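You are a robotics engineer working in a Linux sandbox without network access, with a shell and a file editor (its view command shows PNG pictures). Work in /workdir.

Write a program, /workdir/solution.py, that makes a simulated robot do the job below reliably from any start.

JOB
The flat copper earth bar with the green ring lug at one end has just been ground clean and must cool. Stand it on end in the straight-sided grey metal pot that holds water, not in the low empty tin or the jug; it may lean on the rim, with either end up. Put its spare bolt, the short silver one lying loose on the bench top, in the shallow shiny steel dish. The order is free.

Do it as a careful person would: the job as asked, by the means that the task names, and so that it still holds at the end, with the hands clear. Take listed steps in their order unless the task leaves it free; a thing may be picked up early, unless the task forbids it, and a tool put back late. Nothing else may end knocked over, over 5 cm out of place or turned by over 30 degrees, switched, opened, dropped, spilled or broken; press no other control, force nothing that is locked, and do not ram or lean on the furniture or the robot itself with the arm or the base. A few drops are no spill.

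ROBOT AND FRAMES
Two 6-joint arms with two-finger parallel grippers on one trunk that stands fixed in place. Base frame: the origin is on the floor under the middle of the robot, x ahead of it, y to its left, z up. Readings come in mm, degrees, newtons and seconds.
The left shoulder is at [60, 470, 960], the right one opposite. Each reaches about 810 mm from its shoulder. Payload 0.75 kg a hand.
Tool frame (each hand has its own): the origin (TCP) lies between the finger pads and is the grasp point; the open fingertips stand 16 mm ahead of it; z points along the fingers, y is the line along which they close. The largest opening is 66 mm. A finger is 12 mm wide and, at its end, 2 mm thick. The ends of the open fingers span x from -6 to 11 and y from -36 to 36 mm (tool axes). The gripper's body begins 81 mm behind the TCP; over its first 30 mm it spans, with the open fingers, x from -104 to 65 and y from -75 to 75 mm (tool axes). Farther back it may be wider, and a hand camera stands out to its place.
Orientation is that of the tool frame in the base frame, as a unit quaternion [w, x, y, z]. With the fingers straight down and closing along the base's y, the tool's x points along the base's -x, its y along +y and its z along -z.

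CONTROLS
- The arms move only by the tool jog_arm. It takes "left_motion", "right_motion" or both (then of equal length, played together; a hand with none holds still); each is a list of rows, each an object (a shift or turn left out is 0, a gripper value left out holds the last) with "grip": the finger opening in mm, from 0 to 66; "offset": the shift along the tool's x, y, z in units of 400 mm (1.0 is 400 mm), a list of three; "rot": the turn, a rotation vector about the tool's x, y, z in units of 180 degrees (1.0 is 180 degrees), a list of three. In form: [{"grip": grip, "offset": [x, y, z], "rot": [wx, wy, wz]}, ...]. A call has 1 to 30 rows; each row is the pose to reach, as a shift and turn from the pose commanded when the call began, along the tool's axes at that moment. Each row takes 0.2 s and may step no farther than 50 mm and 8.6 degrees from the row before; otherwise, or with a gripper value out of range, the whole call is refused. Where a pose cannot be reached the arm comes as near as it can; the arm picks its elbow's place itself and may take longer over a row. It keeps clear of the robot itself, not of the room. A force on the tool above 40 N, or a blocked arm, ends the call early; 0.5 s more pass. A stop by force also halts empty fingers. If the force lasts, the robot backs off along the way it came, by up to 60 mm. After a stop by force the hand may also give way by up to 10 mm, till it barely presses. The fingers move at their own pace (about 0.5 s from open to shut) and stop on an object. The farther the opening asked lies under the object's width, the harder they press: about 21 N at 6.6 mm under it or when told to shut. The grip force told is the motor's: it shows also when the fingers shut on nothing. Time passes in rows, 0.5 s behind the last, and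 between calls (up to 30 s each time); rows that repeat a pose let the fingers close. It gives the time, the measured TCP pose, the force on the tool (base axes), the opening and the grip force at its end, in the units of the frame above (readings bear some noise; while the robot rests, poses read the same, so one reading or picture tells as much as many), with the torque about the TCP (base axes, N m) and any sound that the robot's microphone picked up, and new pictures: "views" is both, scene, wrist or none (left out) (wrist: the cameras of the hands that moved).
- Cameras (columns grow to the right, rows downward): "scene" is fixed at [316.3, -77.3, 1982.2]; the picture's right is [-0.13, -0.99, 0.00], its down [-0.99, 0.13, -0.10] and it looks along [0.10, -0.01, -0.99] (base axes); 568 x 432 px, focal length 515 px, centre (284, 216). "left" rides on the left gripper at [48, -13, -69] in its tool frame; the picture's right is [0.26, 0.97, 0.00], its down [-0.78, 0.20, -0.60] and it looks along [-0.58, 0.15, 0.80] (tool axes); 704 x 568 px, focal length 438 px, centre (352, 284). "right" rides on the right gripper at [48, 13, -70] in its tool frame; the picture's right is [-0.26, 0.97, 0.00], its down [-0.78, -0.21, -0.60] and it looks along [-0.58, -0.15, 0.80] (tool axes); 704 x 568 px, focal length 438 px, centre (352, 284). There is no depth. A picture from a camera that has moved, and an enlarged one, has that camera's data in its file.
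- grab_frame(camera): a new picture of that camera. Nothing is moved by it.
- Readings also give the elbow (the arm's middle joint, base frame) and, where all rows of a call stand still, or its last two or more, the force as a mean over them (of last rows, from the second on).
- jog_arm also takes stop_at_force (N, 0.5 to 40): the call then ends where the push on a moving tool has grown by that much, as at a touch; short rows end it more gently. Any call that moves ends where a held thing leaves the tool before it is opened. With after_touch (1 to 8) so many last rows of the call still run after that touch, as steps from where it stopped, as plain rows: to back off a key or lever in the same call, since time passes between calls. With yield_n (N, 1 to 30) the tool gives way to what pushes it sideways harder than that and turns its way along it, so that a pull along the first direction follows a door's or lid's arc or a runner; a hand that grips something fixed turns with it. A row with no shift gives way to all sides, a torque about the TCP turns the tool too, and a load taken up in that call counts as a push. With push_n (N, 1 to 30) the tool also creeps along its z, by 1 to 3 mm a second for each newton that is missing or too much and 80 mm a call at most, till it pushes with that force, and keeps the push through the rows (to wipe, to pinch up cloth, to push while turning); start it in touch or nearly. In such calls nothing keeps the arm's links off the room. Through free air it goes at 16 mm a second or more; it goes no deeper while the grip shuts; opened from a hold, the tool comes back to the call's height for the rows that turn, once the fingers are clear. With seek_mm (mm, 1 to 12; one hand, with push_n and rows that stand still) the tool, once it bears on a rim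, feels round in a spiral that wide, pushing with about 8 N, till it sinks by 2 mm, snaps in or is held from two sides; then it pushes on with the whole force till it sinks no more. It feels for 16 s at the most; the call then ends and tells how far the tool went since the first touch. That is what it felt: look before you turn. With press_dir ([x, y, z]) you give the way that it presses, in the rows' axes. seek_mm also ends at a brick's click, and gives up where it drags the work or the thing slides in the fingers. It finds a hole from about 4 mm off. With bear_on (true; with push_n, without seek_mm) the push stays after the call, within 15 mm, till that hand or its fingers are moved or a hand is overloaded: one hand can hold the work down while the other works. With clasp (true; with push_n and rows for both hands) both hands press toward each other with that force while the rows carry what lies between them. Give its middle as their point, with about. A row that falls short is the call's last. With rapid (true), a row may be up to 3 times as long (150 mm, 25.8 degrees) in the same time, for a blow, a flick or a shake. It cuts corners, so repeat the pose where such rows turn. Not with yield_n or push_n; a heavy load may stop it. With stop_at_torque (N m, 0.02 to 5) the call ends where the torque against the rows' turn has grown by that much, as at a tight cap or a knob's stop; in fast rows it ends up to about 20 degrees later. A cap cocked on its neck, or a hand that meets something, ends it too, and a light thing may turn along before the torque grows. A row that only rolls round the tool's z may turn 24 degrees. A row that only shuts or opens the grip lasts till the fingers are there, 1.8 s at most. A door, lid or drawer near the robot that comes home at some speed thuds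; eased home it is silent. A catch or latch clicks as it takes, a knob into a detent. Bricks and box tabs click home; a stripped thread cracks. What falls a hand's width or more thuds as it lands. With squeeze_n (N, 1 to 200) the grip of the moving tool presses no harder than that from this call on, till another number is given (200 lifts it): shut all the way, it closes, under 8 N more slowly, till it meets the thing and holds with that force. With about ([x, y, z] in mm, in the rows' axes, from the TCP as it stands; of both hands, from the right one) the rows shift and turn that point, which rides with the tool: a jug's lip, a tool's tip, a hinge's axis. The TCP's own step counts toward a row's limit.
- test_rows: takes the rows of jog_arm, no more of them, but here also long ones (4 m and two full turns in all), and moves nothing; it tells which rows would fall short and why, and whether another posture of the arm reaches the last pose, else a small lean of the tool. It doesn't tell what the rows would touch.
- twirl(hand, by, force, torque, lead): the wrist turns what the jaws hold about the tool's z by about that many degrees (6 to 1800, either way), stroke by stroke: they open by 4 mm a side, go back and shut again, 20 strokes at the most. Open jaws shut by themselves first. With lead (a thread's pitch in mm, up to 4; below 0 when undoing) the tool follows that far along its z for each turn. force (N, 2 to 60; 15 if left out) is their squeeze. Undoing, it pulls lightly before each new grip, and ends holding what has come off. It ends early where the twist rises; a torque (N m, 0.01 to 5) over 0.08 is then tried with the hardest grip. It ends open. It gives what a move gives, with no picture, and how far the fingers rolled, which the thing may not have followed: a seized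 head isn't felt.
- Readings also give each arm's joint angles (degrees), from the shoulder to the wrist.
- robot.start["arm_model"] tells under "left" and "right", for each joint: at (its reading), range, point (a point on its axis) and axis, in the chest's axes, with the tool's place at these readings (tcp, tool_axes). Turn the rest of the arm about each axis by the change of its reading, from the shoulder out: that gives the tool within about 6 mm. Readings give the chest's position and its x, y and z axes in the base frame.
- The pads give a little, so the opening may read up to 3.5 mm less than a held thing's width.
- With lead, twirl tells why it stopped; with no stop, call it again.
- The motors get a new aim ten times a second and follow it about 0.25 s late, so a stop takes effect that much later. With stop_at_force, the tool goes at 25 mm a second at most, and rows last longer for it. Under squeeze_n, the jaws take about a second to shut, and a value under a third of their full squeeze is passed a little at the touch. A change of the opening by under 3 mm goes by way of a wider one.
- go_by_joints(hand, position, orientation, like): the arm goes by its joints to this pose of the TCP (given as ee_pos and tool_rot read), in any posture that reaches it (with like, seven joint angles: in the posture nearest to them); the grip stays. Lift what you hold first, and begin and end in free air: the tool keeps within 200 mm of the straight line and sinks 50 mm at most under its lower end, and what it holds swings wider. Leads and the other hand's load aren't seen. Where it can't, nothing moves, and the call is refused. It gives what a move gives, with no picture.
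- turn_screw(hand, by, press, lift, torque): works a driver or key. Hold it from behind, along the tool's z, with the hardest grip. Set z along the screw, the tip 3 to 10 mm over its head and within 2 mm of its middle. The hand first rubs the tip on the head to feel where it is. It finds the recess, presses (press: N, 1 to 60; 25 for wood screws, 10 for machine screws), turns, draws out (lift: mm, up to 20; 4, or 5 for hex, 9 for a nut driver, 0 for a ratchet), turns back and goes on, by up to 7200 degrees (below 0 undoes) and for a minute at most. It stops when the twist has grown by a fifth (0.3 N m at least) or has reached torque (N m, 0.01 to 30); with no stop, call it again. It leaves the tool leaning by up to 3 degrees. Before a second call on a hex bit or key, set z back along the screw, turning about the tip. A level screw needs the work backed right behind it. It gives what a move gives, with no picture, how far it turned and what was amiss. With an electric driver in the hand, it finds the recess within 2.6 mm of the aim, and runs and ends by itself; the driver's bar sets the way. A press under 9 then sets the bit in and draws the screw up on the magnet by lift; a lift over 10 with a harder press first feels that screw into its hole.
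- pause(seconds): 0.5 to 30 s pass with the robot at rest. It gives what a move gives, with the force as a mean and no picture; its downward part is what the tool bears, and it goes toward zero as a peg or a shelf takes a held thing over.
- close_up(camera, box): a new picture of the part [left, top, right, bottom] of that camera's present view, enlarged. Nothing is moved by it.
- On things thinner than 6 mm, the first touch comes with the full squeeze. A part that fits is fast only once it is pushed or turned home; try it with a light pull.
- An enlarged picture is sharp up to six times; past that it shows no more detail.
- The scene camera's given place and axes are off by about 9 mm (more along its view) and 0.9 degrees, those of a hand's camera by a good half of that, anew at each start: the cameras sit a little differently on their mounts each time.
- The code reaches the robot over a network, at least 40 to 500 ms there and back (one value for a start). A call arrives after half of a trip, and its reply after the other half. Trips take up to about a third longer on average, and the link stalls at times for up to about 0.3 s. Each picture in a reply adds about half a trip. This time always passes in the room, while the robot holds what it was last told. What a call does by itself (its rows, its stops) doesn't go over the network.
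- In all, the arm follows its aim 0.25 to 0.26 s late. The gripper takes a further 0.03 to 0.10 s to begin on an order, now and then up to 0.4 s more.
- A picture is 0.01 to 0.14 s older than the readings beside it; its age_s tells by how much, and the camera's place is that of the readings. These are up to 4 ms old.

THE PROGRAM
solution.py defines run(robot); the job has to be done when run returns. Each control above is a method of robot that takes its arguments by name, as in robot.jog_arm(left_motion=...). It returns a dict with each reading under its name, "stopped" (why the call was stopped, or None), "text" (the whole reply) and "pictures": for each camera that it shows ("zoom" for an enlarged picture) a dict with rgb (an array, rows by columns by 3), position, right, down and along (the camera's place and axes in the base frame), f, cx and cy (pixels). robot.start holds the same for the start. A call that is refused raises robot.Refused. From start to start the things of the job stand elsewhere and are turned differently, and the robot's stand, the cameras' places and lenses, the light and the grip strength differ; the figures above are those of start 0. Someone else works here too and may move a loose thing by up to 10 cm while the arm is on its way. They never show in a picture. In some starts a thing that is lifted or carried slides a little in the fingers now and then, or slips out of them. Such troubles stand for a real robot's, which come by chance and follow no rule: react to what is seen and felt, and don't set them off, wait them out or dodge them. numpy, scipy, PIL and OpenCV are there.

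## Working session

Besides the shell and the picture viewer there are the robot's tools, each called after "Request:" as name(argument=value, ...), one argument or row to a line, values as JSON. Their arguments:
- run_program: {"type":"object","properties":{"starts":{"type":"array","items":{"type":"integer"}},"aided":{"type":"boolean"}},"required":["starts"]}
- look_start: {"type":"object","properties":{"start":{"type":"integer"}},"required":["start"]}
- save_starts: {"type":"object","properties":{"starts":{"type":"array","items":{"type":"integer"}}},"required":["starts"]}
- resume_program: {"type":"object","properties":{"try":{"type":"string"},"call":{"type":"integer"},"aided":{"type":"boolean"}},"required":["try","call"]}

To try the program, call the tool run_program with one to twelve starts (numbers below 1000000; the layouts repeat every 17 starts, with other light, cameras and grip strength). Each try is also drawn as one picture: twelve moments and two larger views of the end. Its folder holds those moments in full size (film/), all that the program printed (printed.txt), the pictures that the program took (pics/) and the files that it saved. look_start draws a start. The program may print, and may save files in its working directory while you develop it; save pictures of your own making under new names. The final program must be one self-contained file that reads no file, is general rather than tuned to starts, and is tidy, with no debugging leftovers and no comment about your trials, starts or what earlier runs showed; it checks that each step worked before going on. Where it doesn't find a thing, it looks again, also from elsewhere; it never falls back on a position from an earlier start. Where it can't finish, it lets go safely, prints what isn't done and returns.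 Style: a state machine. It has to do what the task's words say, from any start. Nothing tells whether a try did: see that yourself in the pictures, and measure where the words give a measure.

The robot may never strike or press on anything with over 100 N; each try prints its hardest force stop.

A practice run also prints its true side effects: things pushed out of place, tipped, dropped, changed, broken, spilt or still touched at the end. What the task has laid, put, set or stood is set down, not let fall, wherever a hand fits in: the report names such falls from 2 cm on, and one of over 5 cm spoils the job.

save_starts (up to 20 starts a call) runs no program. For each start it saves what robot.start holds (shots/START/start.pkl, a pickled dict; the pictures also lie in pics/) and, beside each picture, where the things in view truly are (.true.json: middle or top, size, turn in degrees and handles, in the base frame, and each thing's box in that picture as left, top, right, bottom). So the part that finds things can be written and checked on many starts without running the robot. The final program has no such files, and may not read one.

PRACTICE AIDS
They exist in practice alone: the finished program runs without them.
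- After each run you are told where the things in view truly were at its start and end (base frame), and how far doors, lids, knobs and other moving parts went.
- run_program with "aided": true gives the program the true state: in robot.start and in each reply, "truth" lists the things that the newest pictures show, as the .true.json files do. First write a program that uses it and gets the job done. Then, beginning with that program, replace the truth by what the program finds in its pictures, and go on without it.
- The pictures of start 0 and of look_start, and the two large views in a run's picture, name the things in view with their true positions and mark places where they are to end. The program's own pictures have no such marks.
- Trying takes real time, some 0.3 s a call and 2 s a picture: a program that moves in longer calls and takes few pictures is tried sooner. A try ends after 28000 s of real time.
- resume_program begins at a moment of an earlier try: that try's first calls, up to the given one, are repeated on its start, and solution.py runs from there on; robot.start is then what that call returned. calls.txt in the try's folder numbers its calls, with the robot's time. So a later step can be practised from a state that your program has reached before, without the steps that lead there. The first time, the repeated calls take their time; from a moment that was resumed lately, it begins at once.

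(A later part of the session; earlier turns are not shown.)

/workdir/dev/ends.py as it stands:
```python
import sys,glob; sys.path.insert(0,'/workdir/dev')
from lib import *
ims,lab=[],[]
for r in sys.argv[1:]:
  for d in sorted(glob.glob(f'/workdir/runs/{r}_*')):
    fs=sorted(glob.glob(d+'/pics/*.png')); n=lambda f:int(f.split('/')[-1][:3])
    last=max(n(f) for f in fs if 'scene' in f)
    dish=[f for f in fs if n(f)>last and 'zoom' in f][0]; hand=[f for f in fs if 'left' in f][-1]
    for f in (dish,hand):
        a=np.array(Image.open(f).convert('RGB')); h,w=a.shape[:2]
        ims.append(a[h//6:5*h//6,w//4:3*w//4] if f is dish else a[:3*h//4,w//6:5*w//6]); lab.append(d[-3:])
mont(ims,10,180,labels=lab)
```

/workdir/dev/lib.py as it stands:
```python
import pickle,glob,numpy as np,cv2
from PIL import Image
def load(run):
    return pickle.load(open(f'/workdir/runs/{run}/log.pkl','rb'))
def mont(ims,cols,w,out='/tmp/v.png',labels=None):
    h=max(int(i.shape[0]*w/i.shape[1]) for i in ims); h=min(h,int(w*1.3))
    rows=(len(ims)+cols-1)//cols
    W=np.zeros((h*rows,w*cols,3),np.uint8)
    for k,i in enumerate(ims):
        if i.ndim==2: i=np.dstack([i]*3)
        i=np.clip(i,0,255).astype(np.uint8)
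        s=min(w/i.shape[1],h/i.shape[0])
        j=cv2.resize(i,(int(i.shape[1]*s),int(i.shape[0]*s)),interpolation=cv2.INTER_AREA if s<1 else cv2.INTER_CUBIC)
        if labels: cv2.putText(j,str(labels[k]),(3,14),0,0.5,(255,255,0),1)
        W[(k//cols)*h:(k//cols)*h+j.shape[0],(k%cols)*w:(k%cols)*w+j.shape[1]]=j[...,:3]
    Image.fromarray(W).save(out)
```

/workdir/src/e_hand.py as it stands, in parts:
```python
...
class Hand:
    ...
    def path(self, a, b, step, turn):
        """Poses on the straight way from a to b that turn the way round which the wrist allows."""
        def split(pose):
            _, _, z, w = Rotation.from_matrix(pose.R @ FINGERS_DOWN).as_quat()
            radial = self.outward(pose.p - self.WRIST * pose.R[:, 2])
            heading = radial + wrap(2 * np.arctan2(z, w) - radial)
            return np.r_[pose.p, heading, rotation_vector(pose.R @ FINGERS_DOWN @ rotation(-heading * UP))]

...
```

View /tmp/v.png

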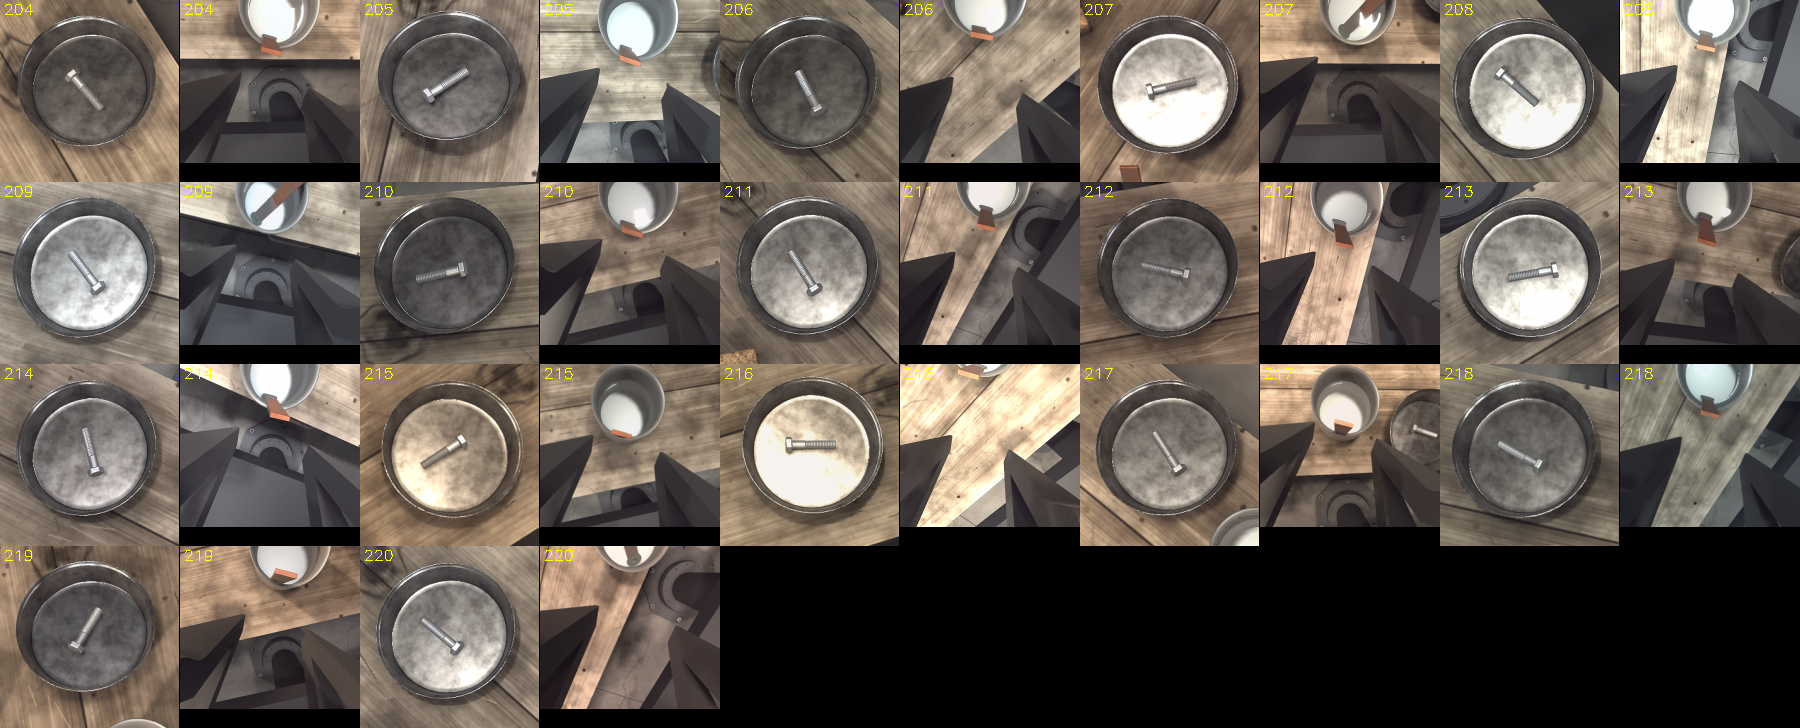

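Request:
run_program(
  starts=[1003,2021,3039,4057,5075,6093,7111,8129,9147,10165,11183,12201],
)

```text
start 1003: the program ran to its end; ended at 154 s after 88 calls; force stops 0; side effects: none; picture: runs/041_start1003/film.png
truly, at the start (base frame, mm): copper earth bar middle [446.0, 260.0, 862.0], turned -99.0 degrees; quench pot middle [419.0, 110.0, 910.0], turned 179.0 degrees; bolt middle [558.0, -374.0, 868.0], turned -58.0 degrees; steel parts dish middle [450.0, -179.0, 881.0], turned 133.0 degrees
truly, at the end (base frame, mm): copper earth bar middle [380.0, 119.0, 950.0], turned -3.0 degrees; quench pot middle [419.0, 110.0, 910.0], turned 179.0 degrees; bolt middle [455.0, -185.0, 882.0], turned -82.0 degrees; steel parts dish middle [450.0, -179.0, 881.0], turned 133.0 degrees; vice jaw middle [357.0, -585.0, 930.0], slid to 0.0 (shut 0.0, open 80.0); vice screw bar middle [283.0, -585.0, 906.0], turned to 0.0 degrees (shut 0.0, open 200.0)
truly, parts that move: vice jaw slides from 0 (shut) to 80 (open) mm: 0 at the start, 0 to 0 on the way, 0 at the end; vice screw bar turns from 0 (shut) to 200 (open) degrees: 0 at the start, 0 to 0 on the way, 0 at the end; rag drawer slides from 0 (shut) to 320 (open) mm: 0 at the start, 0 to 0 on the way, 0 at the end; tool drawer slides from 0 (shut) to 320 (open) mm: 0 at the start, 0 to 0 on the way, 0 at the end; stone cover turns from 0 (shut) to 85 (open) degrees: 0 at the start, 0 to 0 on the way, 0 at the end; grinder drawer slides from 0 (shut) to 320 (open) mm: 0 at the start, 0 to 0 on the way, 0 at the end
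The bolt is in the dish.
The bar is in the pot.

start 2021: the program ran to its end; ended at 161 s after 99 calls; force stops 0; side effects: none; picture: runs/041_start2021/film.png
truly, at the start (base frame, mm): copper earth bar middle [530.0, 173.0, 862.0], turned -109.0 degrees; quench pot middle [467.0, 4.0, 910.0], turned 146.0 degrees; bolt middle [419.0, -411.0, 868.0], turned -83.0 degrees; steel parts dish middle [492.0, -175.0, 881.0], turned 81.0 degrees; stone cover catch middle [474.0, 714.0, 1052.0], turned to 0.0 degrees (shut 0.0, open 90.0); stone cover middle [425.0, 717.0, 975.0], turned to 0.0 degrees (shut 0.0, open 85.0); grinding wheel middle [419.0, 747.0, 975.0], turned to 0.0 degrees (shut 0.0, open 360.0)
truly, at the end (base frame, mm): copper earth bar middle [480.0, 16.0, 931.0], turned -165.0 degrees; quench pot middle [467.0, 4.0, 910.0], turned 146.0 degrees; bolt middle [491.0, -178.0, 882.0], turned -130.0 degrees; steel parts dish middle [492.0, -175.0, 881.0], turned 81.0 degrees; vice jaw middle [358.0, -635.0, 930.0], slid to 0.0 (shut 0.0, open 80.0); vice screw bar middle [283.0, -635.0, 906.0], turned to 0.0 degrees (shut 0.0, open 200.0)
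truly, parts that move: stone cover catch turns from 0 (shut) to 90 (open) degrees: 0 at the start, 0 to 0 on the way, 0 at the end; stone cover turns from 0 (shut) to 85 (open) degrees: 0 at the start, 0 to 0 on the way, 0 at the end; grinding wheel turns from 0 (shut) to 360 (open) degrees: 0 at the start, 0 to 0 on the way, 0 at the end; vice jaw slides from 0 (shut) to 80 (open) mm: 0 at the start, 0 to 0 on the way, 0 at the end; vice screw bar turns from 0 (shut) to 200 (open) degrees: 0 at the start, 0 to 0 on the way, 0 at the end; rag drawer slides from 0 (shut) to 320 (open) mm: 0 at the start, 0 to 0 on the way, 0 at the end; tool drawer slides from 0 (shut) to 320 (open) mm: 0 at the start, 0 to 0 on the way, 0 at the end; jack release valve turns from 0 (shut) to 180 (open) degrees: 0 at the start, 0 to 0 on the way, 0 at the end
The bolt is in the dish.
The bar is in the pot.

start 3039: the program ran to its end; ended at 207 s after 113 calls; force stops 0; side effects: none; picture: runs/041_start3039/film.png
truly, at the start (base frame, mm): copper earth bar middle [523.0, 325.0, 862.0], turned 148.0 degrees; quench pot middle [460.0, 76.0, 910.0], turned 3.0 degrees; bolt middle [443.0, -212.0, 868.0], turned 0.0 degrees; steel parts dish middle [428.0, -82.0, 881.0], turned 79.0 degrees
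truly, at the end (base frame, mm): copper earth bar middle [428.0, 97.0, 949.0], turned -21.0 degrees; quench pot middle [460.0, 76.0, 910.0], turned 3.0 degrees; bolt middle [432.0, -79.0, 882.0], turned 109.0 degrees; steel parts dish middle [428.0, -82.0, 881.0], turned 79.0 degrees; vice jaw middle [357.0, -585.0, 930.0], slid to 0.0 (shut 0.0, open 80.0); vice screw bar middle [283.0, -585.0, 906.0], turned to 0.0 degrees (shut 0.0, open 200.0); stone cover middle [425.0, 767.0, 975.0], turned to 0.0 degrees (shut 0.0, open 85.0)
truly, parts that move: stone cover turns from 0 (shut) to 85 (open) degrees: 0 at the start, 0 to 0 on the way, 0 at the end; rag drawer slides from 0 (shut) to 320 (open) mm: 0 at the start, 0 to 0 on the way, 0 at the end; tool drawer slides from 0 (shut) to 320 (open) mm: 0 at the start, 0 to 0 on the way, 0 at the end; tool rest slides from 0 (shut) to 16 (open) mm: 0 at the start, 0 to 0 on the way, 0 at the end; grinding wheel turns from 0 (shut) to 360 (open) degrees: 0 at the start, 0 to 0 on the way, 0 at the end; grinder drawer slides from 0 (shut) to 320 (open) mm: 0 at the start, 0 to 0 on the way, 0 at the end; jack release valve turns from 0 (shut) to 180 (open) degrees: 0 at the start, 0 to 0 on the way, 0 at the end; jack pump lever turns from -8 (shut) to 40 (open) degrees: -0 at the start, -0 to -0 on the way, -0 at the end
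pick_bolt: the bolt is not where it was
The bolt is in the dish.
The bar is in the pot.

start 4057: the program ran to its end; ended at 172 s after 101 calls; force stops 0; side effects: none; picture: runs/041_start4057/film.png
truly, at the start (base frame, mm): copper earth bar middle [433.0, 237.0, 862.0], turned 140.0 degrees; quench pot middle [379.0, 43.0, 910.0], turned 89.0 degrees; bolt middle [422.0, -375.0, 868.0], turned 22.0 degrees; steel parts dish middle [368.0, -223.0, 881.0], turned -127.0 degrees; sanding block middle [575.0, -175.0, 875.0], turned -32.0 degrees; long rusty bolt middle [605.0, 118.0, 870.0], turned 18.0 degrees; wheel dresser middle [601.0, 0.0, 869.0], turned -29.0 degrees; steel base plate middle [610.0, -295.0, 865.0], turned -90.0 degrees; centre punch middle [585.0, 250.0, 866.0], turned -32.0 degrees
truly, at the end (base frame, mm): copper earth bar middle [345.0, 62.0, 949.0], turned -23.0 degrees; quench pot middle [379.0, 43.0, 910.0], turned 89.0 degrees; bolt middle [368.0, -219.0, 882.0], turned 90.0 degrees; steel parts dish middle [367.0, -223.0, 881.0], turned -127.0 degrees; vice jaw middle [258.0, -685.0, 930.0], slid to 0.0 (shut 0.0, open 80.0); vice screw bar middle [183.0, -685.0, 906.0], turned to 0.0 degrees (shut 0.0, open 200.0); rag drawer middle [433.0, -468.0, 753.0], slid to 0.0 (shut 0.0, open 320.0)
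truly, parts that move: vice jaw slides from 0 (shut) to 80 (open) mm: 0 at the start, 0 to 0 on the way, 0 at the end; vice screw bar turns from 0 (shut) to 200 (open) degrees: 0 at the start, 0 to 0 on the way, 0 at the end; rag drawer slides from 0 (shut) to 320 (open) mm: 0 at the start, 0 to 0 on the way, 0 at the end; bit case lid turns from 0 (shut) to 110 (open) degrees: -0 at the start, -0 to -0 on the way, -0 at the end; jack release valve turns from 0 (shut) to 180 (open) degrees: 0 at the start, 0 to 0 on the way, 0 at the end; jack pump lever turns from -8 (shut) to 40 (open) degrees: -0 at the start, -0 to -0 on the way, -0 at the end
The bolt is in the dish.
The bar is in the pot.

start 5075: the program ran to its end; ended at 290 s after 176 calls; force stops 0; side effects: none; picture: runs/041_start5075/film.png
truly, at the start (base frame, mm): copper earth bar middle [461.0, 348.0, 862.0], turned -65.0 degrees; quench pot middle [507.0, 187.0, 910.0], turned 86.0 degrees; bolt middle [423.0, -267.0, 868.0], turned -120.0 degrees; steel parts dish middle [435.0, -39.0, 881.0], turned 156.0 degrees; vice jaw middle [358.0, -535.0, 930.0], slid to 0.0 (shut 0.0, open 80.0); vice screw bar middle [283.0, -535.0, 906.0], turned to 0.0 degrees (shut 0.0, open 200.0)
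truly, at the end (base frame, mm): copper earth bar middle [469.0, 196.0, 950.0], turned -22.0 degrees; quench pot middle [507.0, 187.0, 910.0], turned 86.0 degrees; bolt middle [437.0, -42.0, 879.0], turned -95.0 degrees; steel parts dish middle [435.0, -39.0, 881.0], turned 156.0 degrees; vice jaw middle [358.0, -535.0, 930.0], slid to 0.0 (shut 0.0, open 80.0); vice screw bar middle [283.0, -535.0, 906.0], turned to 0.0 degrees (shut 0.0, open 200.0)
truly, parts that move: vice jaw slides from 0 (shut) to 80 (open) mm: 0 at the start, 0 to 0 on the way, 0 at the end; vice screw bar turns from 0 (shut) to 200 (open) degrees: 0 at the start, 0 to 0 on the way, 0 at the end; rag drawer slides from 0 (shut) to 320 (open) mm: 0 at the start, 0 to 0 on the way, 0 at the end; tool drawer slides from 0 (shut) to 320 (open) mm: 0 at the start, 0 to 0 on the way, 0 at the end; stone cover turns from 0 (shut) to 85 (open) degrees: 0 at the start, 0 to 0 on the way, 0 at the end; grinder drawer slides from 0 (shut) to 320 (open) mm: 0 at the start, 0 to 0 on the way, 0 at the end
pick_bolt: the bolt has slipped out of the fingers
back_off: the right arm was stopped: stopped in row 1 (right hand): the held thing left the tool; the commanded pose is now the measured one
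pick_bolt: the bolt has slipped out of the fingers
pick_bolt: the bolt has slipped out of the fingers
back_off: the right arm was stopped: stopped in row 1 (right hand): the held thing left the tool; the commanded pose is now the measured one
pick_bolt: the bolt has slipped out of the fingers
back_off: the right arm was stopped: stopped in row 2 (right hand): the held thing left the tool; the commanded pose is now the measured one
The bolt is in the dish.
The bar is in the pot.

start 6093: the program ran to its end; ended at 184 s after 103 calls; force stops 0; side effects: none; picture: runs/041_start6093/film.png
truly, at the start (base frame, mm): copper earth bar middle [365.0, 197.0, 862.0], turned 36.0 degrees; quench pot middle [363.0, 6.0, 910.0], turned -161.0 degrees; bolt middle [509.0, -392.0, 868.0], turned -102.0 degrees; steel parts dish middle [465.0, -148.0, 881.0], turned -177.0 degrees; sanding block middle [625.0, -125.0, 875.0], turned -32.0 degrees; tool drawer middle [483.0, 37.0, 753.0], slid to 0.0 (shut 0.0, open 320.0)
truly, at the end (base frame, mm): copper earth bar middle [363.0, 45.0, 949.0], turned -92.0 degrees; quench pot middle [363.0, 6.0, 910.0], turned -161.0 degrees; bolt middle [466.0, -151.0, 882.0], turned -113.0 degrees; steel parts dish middle [465.0, -148.0, 881.0], turned -176.0 degrees; vice jaw middle [307.0, -635.0, 930.0], slid to 0.0 (shut 0.0, open 80.0); vice screw bar middle [233.0, -635.0, 906.0], turned to 0.0 degrees (shut 0.0, open 200.0)
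truly, parts that move: tool drawer slides from 0 (shut) to 320 (open) mm: 0 at the start, 0 to 0 on the way, 0 at the end; rag drawer slides from 0 (shut) to 320 (open) mm: 0 at the start, 0 to 0 on the way, 0 at the end; vice jaw slides from 0 (shut) to 80 (open) mm: 0 at the start, 0 to 0 on the way, 0 at the end; vice screw bar turns from 0 (shut) to 200 (open) degrees: 0 at the start, 0 to 0 on the way, 0 at the end
pick_bolt: the bolt is not where it was
The bolt is in the dish.
The bar is in the pot.

start 7111: the program ran to its end; ended at 200 s after 94 calls; force stops 0; side effects: none; picture: runs/041_start7111/film.png
truly, at the start (base frame, mm): copper earth bar middle [473.0, 347.0, 862.0], turned -128.0 degrees; quench pot middle [396.0, 110.0, 910.0], turned -6.0 degrees; bolt middle [418.0, -252.0, 868.0], turned -169.0 degrees; steel parts dish middle [447.0, -136.0, 881.0], turned 95.0 degrees
truly, at the end (base frame, mm): copper earth bar middle [357.0, 114.0, 950.0], turned -8.0 degrees; quench pot middle [396.0, 110.0, 910.0], turned -6.0 degrees; bolt middle [451.0, -135.0, 882.0], turned -122.0 degrees; steel parts dish middle [446.0, -135.0, 881.0], turned 96.0 degrees; vice jaw middle [358.0, -635.0, 930.0], slid to 0.0 (shut 0.0, open 80.0); vice screw bar middle [283.0, -635.0, 906.0], turned to 0.0 degrees (shut 0.0, open 200.0)
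truly, parts that move: rag drawer slides from 0 (shut) to 320 (open) mm: 0 at the start, 0 to 0 on the way, 0 at the end; tool drawer slides from 0 (shut) to 320 (open) mm: 0 at the start, 0 to 0 on the way, 0 at the end; grinder drawer slides from 0 (shut) to 320 (open) mm: 0 at the start, 0 to 0 on the way, 0 at the end; jack release valve turns from 0 (shut) to 180 (open) degrees: 0 at the start, 0 to 0 on the way, 0 at the end; jack pump lever turns from -8 (shut) to 40 (open) degrees: -0 at the start, -0 to -0 on the way, -0 at the end; vice jaw slides from 0 (shut) to 80 (open) mm: 0 at the start, 0 to 0 on the way, 0 at the end; vice screw bar turns from 0 (shut) to 200 (open) degrees: 0 at the start, 0 to 0 on the way, 0 at the end
The bolt is in the dish.
The bar is in the pot.

start 8129: the program ran to its end; ended at 180 s after 109 calls; force stops 0; side effects: none; picture: runs/041_start8129/film.png
truly, at the start (base frame, mm): copper earth bar middle [482.0, 346.0, 862.0], turned -81.0 degrees; quench pot middle [431.0, 102.0, 910.0], turned -115.0 degrees; bolt middle [454.0, -349.0, 868.0], turned 175.0 degrees; steel parts dish middle [502.0, -61.0, 881.0], turned 167.0 degrees
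truly, at the end (base frame, mm): copper earth bar middle [394.0, 112.0, 949.0], turned -20.0 degrees; quench pot middle [431.0, 102.0, 910.0], turned -115.0 degrees; bolt middle [507.0, -63.0, 882.0], turned -120.0 degrees; steel parts dish middle [502.0, -61.0, 881.0], turned 167.0 degrees; vice jaw middle [357.0, -585.0, 930.0], slid to 0.0 (shut 0.0, open 80.0); vice screw bar middle [283.0, -585.0, 906.0], turned to 0.0 degrees (shut 0.0, open 200.0)
truly, parts that move: vice jaw slides from 0 (shut) to 80 (open) mm: 0 at the start, 0 to 0 on the way, 0 at the end; vice screw bar turns from 0 (shut) to 200 (open) degrees: 0 at the start, 0 to 0 on the way, 0 at the end; rag drawer slides from 0 (shut) to 320 (open) mm: 0 at the start, 0 to 0 on the way, 0 at the end; tool drawer slides from 0 (shut) to 320 (open) mm: 0 at the start, 0 to 0 on the way, 0 at the end; grinder drawer slides from 0 (shut) to 320 (open) mm: 0 at the start, 0 to 0 on the way, 0 at the end; jack release valve turns from 0 (shut) to 180 (open) degrees: 0 at the start, 0 to 0 on the way, 0 at the end
pick_bolt: the bolt is not where it was
The bolt is in the dish.
The bar is in the pot.

start 9147: the program ran to its end; ended at 179 s after 96 calls; force stops 0; side effects: none; picture: runs/041_start9147/film.png
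truly, at the start (base frame, mm): copper earth bar middle [564.0, 330.0, 862.0], turned -16.0 degrees; quench pot middle [562.0, 137.0, 910.0], turned -164.0 degrees; bolt middle [442.0, -196.0, 868.0], turned 171.0 degrees; steel parts dish middle [508.0, -70.0, 881.0], turned -27.0 degrees; vice jaw middle [408.0, -535.0, 930.0], slid to 0.0 (shut 0.0, open 80.0); vice screw bar middle [333.0, -535.0, 906.0], turned to 0.0 degrees (shut 0.0, open 200.0); tool rest middle [379.0, 861.0, 966.0], slid to 0.0 (shut 0.0, open 16.0); stone cover middle [475.0, 817.0, 975.0], turned to 0.0 degrees (shut 0.0, open 85.0); stone cover catch middle [524.0, 814.0, 1052.0], turned to 0.0 degrees (shut 0.0, open 90.0); grinding wheel middle [469.0, 847.0, 975.0], turned to 0.0 degrees (shut 0.0, open 360.0); eye shield middle [463.0, 914.0, 1087.0], turned to 0.0 degrees (shut 0.0, open 125.0)
truly, at the end (base frame, mm): copper earth bar middle [525.0, 148.0, 949.0], turned -11.0 degrees; quench pot middle [562.0, 137.0, 910.0], turned -164.0 degrees; bolt middle [538.0, -118.0, 882.0], turned -129.0 degrees; steel parts dish middle [534.0, -113.0, 881.0], turned -29.0 degrees; vice screw bar middle [333.0, -535.0, 906.0], turned to 0.0 degrees (shut 0.0, open 200.0); vice jaw middle [408.0, -535.0, 930.0], slid to 0.0 (shut 0.0, open 80.0); stone cover middle [475.0, 817.0, 975.0], turned to 0.0 degrees (shut 0.0, open 85.0); tool rest middle [379.0, 861.0, 966.0], slid to 0.0 (shut 0.0, open 16.0); grinding wheel middle [469.0, 847.0, 975.0], turned to 0.0 degrees (shut 0.0, open 360.0)
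truly, parts that move: vice jaw slides from 0 (shut) to 80 (open) mm: 0 at the start, 0 to 0 on the way, 0 at the end; vice screw bar turns from 0 (shut) to 200 (open) degrees: 0 at the start, 0 to 0 on the way, 0 at the end; tool rest slides from 0 (shut) to 16 (open) mm: 0 at the start, 0 to 0 on the way, 0 at the end; stone cover turns from 0 (shut) to 85 (open) degrees: 0 at the start, 0 to 0 on the way, 0 at the end; stone cover catch turns from 0 (shut) to 90 (open) degrees: 0 at the start, 0 to 0 on the way, 0 at the end; grinding wheel turns from 0 (shut) to 360 (open) degrees: 0 at the start, 0 to 0 on the way, 0 at the end; eye shield turns from 0 (shut) to 125 (open) degrees: 0 at the start, 0 to 0 on the way, 0 at the end; rag drawer slides from 0 (shut) to 320 (open) mm: 0 at the start, 0 to 0 on the way, 0 at the end
place_bolt: the dish is not where it was
The bolt is in the dish.
The bar is in the pot.

start 10165: the program ran to its end; ended at 166 s after 95 calls; force stops 0; side effects: none; picture: runs/041_start10165/film.png
truly, at the start (base frame, mm): copper earth bar middle [429.0, 309.0, 862.0], turned 129.0 degrees; quench pot middle [401.0, 34.0, 910.0], turned -176.0 degrees; bolt middle [601.0, -399.0, 868.0], turned -92.0 degrees; steel parts dish middle [511.0, -162.0, 881.0], turned 177.0 degrees
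truly, at the end (base frame, mm): copper earth bar middle [396.0, 73.0, 949.0], turned -81.0 degrees; quench pot middle [401.0, 34.0, 910.0], turned -176.0 degrees; bolt middle [513.0, -165.0, 882.0], turned -88.0 degrees; steel parts dish middle [510.0, -162.0, 881.0], turned 177.0 degrees; vice jaw middle [357.0, -635.0, 930.0], slid to 0.0 (shut 0.0, open 80.0); vice screw bar middle [283.0, -635.0, 906.0], turned to 0.0 degrees (shut 0.0, open 200.0)
truly, parts that move: vice jaw slides from 0 (shut) to 80 (open) mm: 0 at the start, 0 to 0 on the way, 0 at the end; vice screw bar turns from 0 (shut) to 200 (open) degrees: 0 at the start, 0 to 0 on the way, 0 at the end; rag drawer slides from 0 (shut) to 320 (open) mm: 0 at the start, 0 to 0 on the way, 0 at the end; tool drawer slides from 0 (shut) to 320 (open) mm: 0 at the start, 0 to 0 on the way, 0 at the end; grinder drawer slides from 0 (shut) to 320 (open) mm: 0 at the start, 0 to 0 on the way, 0 at the end
The bolt is in the dish.
The bar is in the pot.

start 11183: the program ran to its end; ended at 211 s after 132 calls; force stops 0; side effects: none; picture: runs/041_start11183/film.png
truly, at the start (base frame, mm): copper earth bar middle [473.0, 393.0, 862.0], turned 37.0 degrees; quench pot middle [440.0, 106.0, 910.0], turned 129.0 degrees; bolt middle [399.0, -272.0, 868.0], turned -154.0 degrees; steel parts dish middle [395.0, -80.0, 881.0], turned 4.0 degrees
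truly, at the end (base frame, mm): copper earth bar middle [437.0, 145.0, 949.0], turned -80.0 degrees; quench pot middle [440.0, 106.0, 910.0], turned 128.0 degrees; bolt middle [400.0, -82.0, 881.0], turned -102.0 degrees; steel parts dish middle [395.0, -80.0, 881.0], turned 4.0 degrees; vice jaw middle [308.0, -585.0, 930.0], slid to 0.0 (shut 0.0, open 80.0); vice screw bar middle [233.0, -585.0, 906.0], turned to 0.0 degrees (shut 0.0, open 200.0)
truly, parts that move: vice jaw slides from 0 (shut) to 80 (open) mm: 0 at the start, 0 to 0 on the way, 0 at the end; vice screw bar turns from 0 (shut) to 200 (open) degrees: 0 at the start, 0 to 0 on the way, 0 at the end; rag drawer slides from 0 (shut) to 320 (open) mm: 0 at the start, 0 to 0 on the way, 0 at the end; tool drawer slides from 0 (shut) to 320 (open) mm: 0 at the start, 0 to 0 on the way, 0 at the end; grinder drawer slides from 0 (shut) to 320 (open) mm: 0 at the start, 0 to 0 on the way, 0 at the end; stone cover turns from 0 (shut) to 85 (open) degrees: 0 at the start, 0 to 0 on the way, 0 at the end; jack release valve turns from 0 (shut) to 180 (open) degrees: 0 at the start, 0 to 0 on the way, 0 at the end; jack pump lever turns from -8 (shut) to 40 (open) degrees: -0 at the start, -0 to -0 on the way, -0 at the end
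pick_bolt: the bolt is not where it was
pick_bolt: the bolt has slipped out of the fingers
back_off: the right arm was stopped: stopped in row 1 (right hand): the held thing left the tool; the commanded pose is now the measured one
The bolt is in the dish.
The bar is in the pot.

start 12201: the program ran to its end; ended at 189 s after 121 calls; force stops 0; side effects: none; picture: runs/041_start12201/film.png
truly, at the start (base frame, mm): copper earth bar middle [406.0, 261.0, 862.0], turned 31.0 degrees; quench pot middle [513.0, 94.0, 910.0], turned 82.0 degrees; bolt middle [437.0, -371.0, 868.0], turned -73.0 degrees; steel parts dish middle [416.0, -124.0, 881.0], turned -34.0 degrees; sanding block middle [625.0, -75.0, 875.0], turned -32.0 degrees; tool drawer middle [483.0, 87.0, 753.0], slid to 0.0 (shut 0.0, open 320.0); vice jaw middle [307.0, -585.0, 930.0], slid to 0.0 (shut 0.0, open 80.0)
truly, at the end (base frame, mm): copper earth bar middle [493.0, 128.0, 949.0], turned -57.0 degrees; quench pot middle [513.0, 94.0, 910.0], turned 82.0 degrees; bolt middle [421.0, -130.0, 882.0], turned -100.0 degrees; steel parts dish middle [416.0, -124.0, 881.0], turned -34.0 degrees; vice jaw middle [307.0, -585.0, 930.0], slid to 0.0 (shut 0.0, open 80.0); vice screw bar middle [233.0, -585.0, 906.0], turned to 0.0 degrees (shut 0.0, open 200.0)
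truly, parts that move: tool drawer slides from 0 (shut) to 320 (open) mm: 0 at the start, 0 to 0 on the way, 0 at the end; vice jaw slides from 0 (shut) to 80 (open) mm: 0 at the start, 0 to 0 on the way, 0 at the end; vice screw bar turns from 0 (shut) to 200 (open) degrees: 0 at the start, 0 to 0 on the way, 0 at the end; rag drawer slides from 0 (shut) to 320 (open) mm: 0 at the start, 0 to 0 on the way, 0 at the end
pick_bolt: the bolt has slipped out of the fingers
back_off: the right arm was stopped: stopped in row 3 (right hand): the held thing left the tool; the commanded pose is now the measured one
The bolt is in the dish.
The bar is in the pot.
```

```bash
cd /workdir && python3 - <<'EOF'
import sys,glob; sys.path.insert(0,'/workdir/dev')
from lib import *
n=lambda f:int(f.split('/')[-1][:3])
fs=sorted(glob.glob('/workdir/runs/041_start5075/pics/*.png'))
sel=[f for f,g in zip(fs,fs[1:]) if 'right' in f and 'scene' in g and n(f)>0]
lab=['5075 '+f.split('/')[-1][:3] for f in sel]
for r in ('041_start9147','039_start209'):
    fs=sorted(glob.glob(f'/workdir/runs/{r}/pics/*.png'))
    sc=[i for i,f in enumerate(fs) if 'scene' in f and n(f)>0]
    for f in (fs[sc[0]],fs[sc[1]-1],fs[sc[1]]): sel.append(f); lab.append(r[9:]+' '+f.split('/')[-1][:9])
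mont([np.array(Image.open(f).convert('RGB')) for f in sel],6,300,labels=lab)
EOF
python3 dev/ends.py 041 >/dev/null && cp /tmp/v.png /tmp/ends.png; python3 - <<'EOF'
import sys,glob; sys.path.insert(0,'/workdir/dev')
from lib import *
n=lambda f:int(f.split('/')[-1][:3])
fs=sorted(glob.glob('/workdir/runs/041_start5075/pics/*.png'))
sel=[f for f,g in zip(fs,fs[1:]) if 'right' in f and 'scene' in g and n(f)>0]
sel=sel[:4]+[[f for f in fs if 'right' in f][-2]]+sel[4:5]
lab=['5075 '+f.split('/')[-1][:3] for f in sel]
for r in ('041_start9147','039_start209'):
    fs=sorted(glob.glob(f'/workdir/runs/{r}/pics/*.png'))
    sc=[i for i,f in enumerate(fs) if 'scene' in f and n(f)>0]
    for f in (fs[sc[0]],fs[sc[1]-1],fs[sc[1]]): sel.append(f); lab.append(r[9:]+' '+f.split('/')[-1][:9])
mont([np.array(Image.open(f).convert('RGB')) for f in sel],6,300,labels=lab)
EOF
```

```text
(no output)
```

View /tmp/v.png

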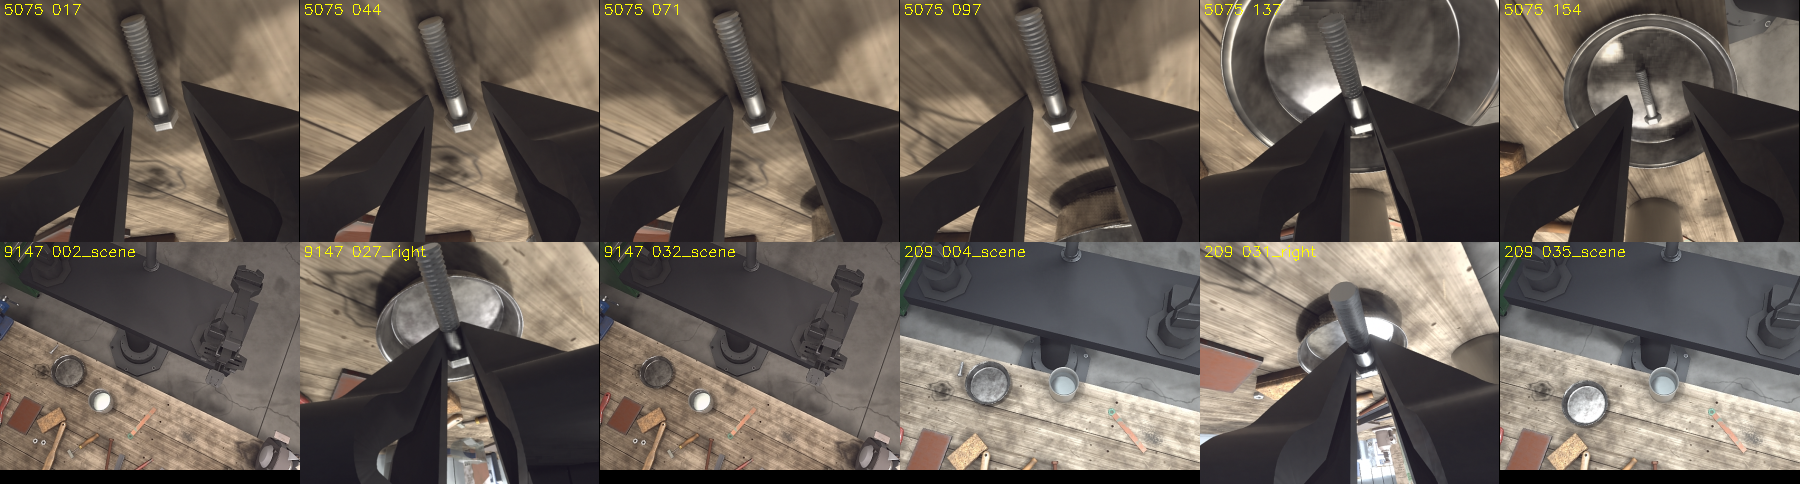

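View /tmp/ends.png

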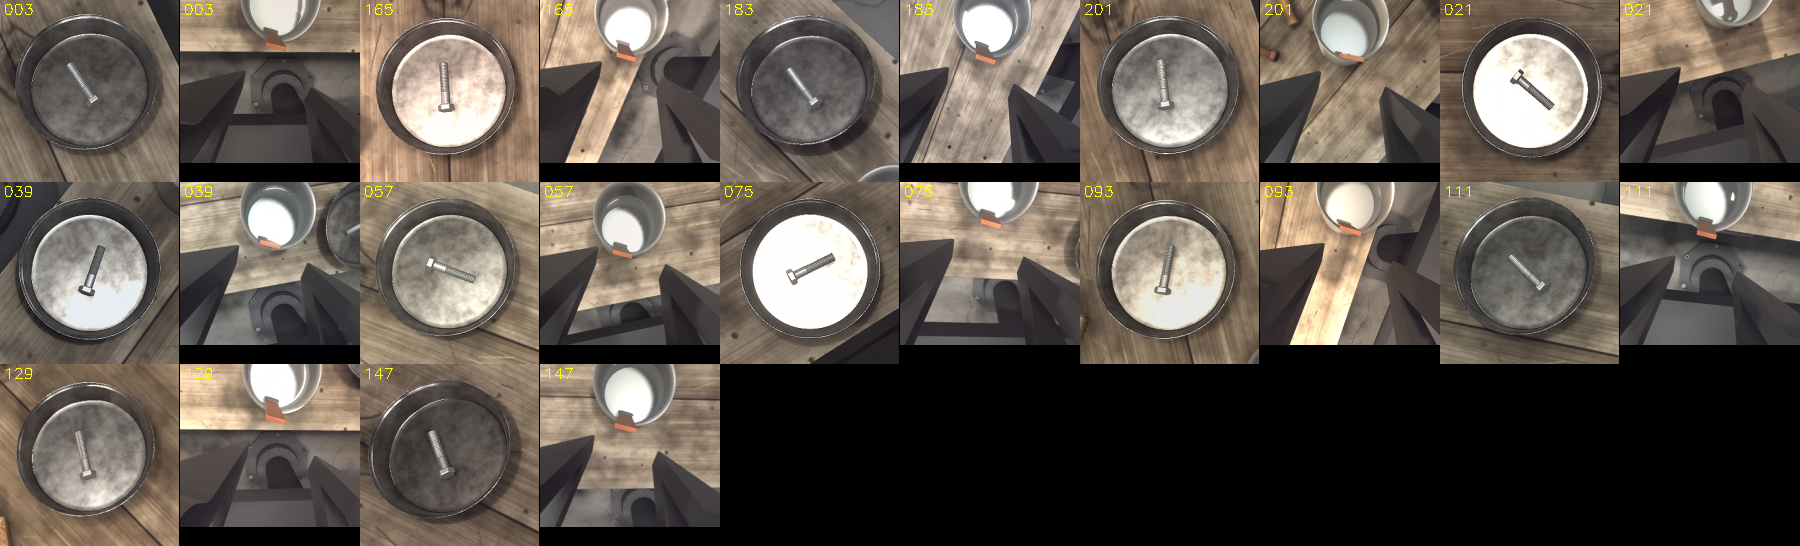

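```bash
cd /workdir && md5sum solution.py dev/final_v1.py runs/041_start12201/solution.py runs/039_start204/solution.py; grep -c "slipped" runs/0{39,40,41}_*/printed.txt | grep -v ":0"; grep -l "NOT DONE" runs/0{39,40,41}_*/printed.txt; ls -d runs/0{39,40,41}_* | wc -l; grep -nE "open\(|pickle|truth|DEV|import os|sleep" solution.py
```

```text
59367611292511bc95b7ddf3cdfc6ac0  solution.py
59367611292511bc95b7ddf3cdfc6ac0  dev/final_v1.py
59367611292511bc95b7ddf3cdfc6ac0  runs/041_start12201/solution.py
59367611292511bc95b7ddf3cdfc6ac0  runs/039_start204/solution.py
runs/039_start208/printed.txt:2
runs/040_start213/printed.txt:1
runs/040_start215/printed.txt:1
runs/041_start11183/printed.txt:1
runs/041_start12201/printed.txt:1
runs/041_start5075/printed.txt:4
runs/039_start208/printed.txt
29
```

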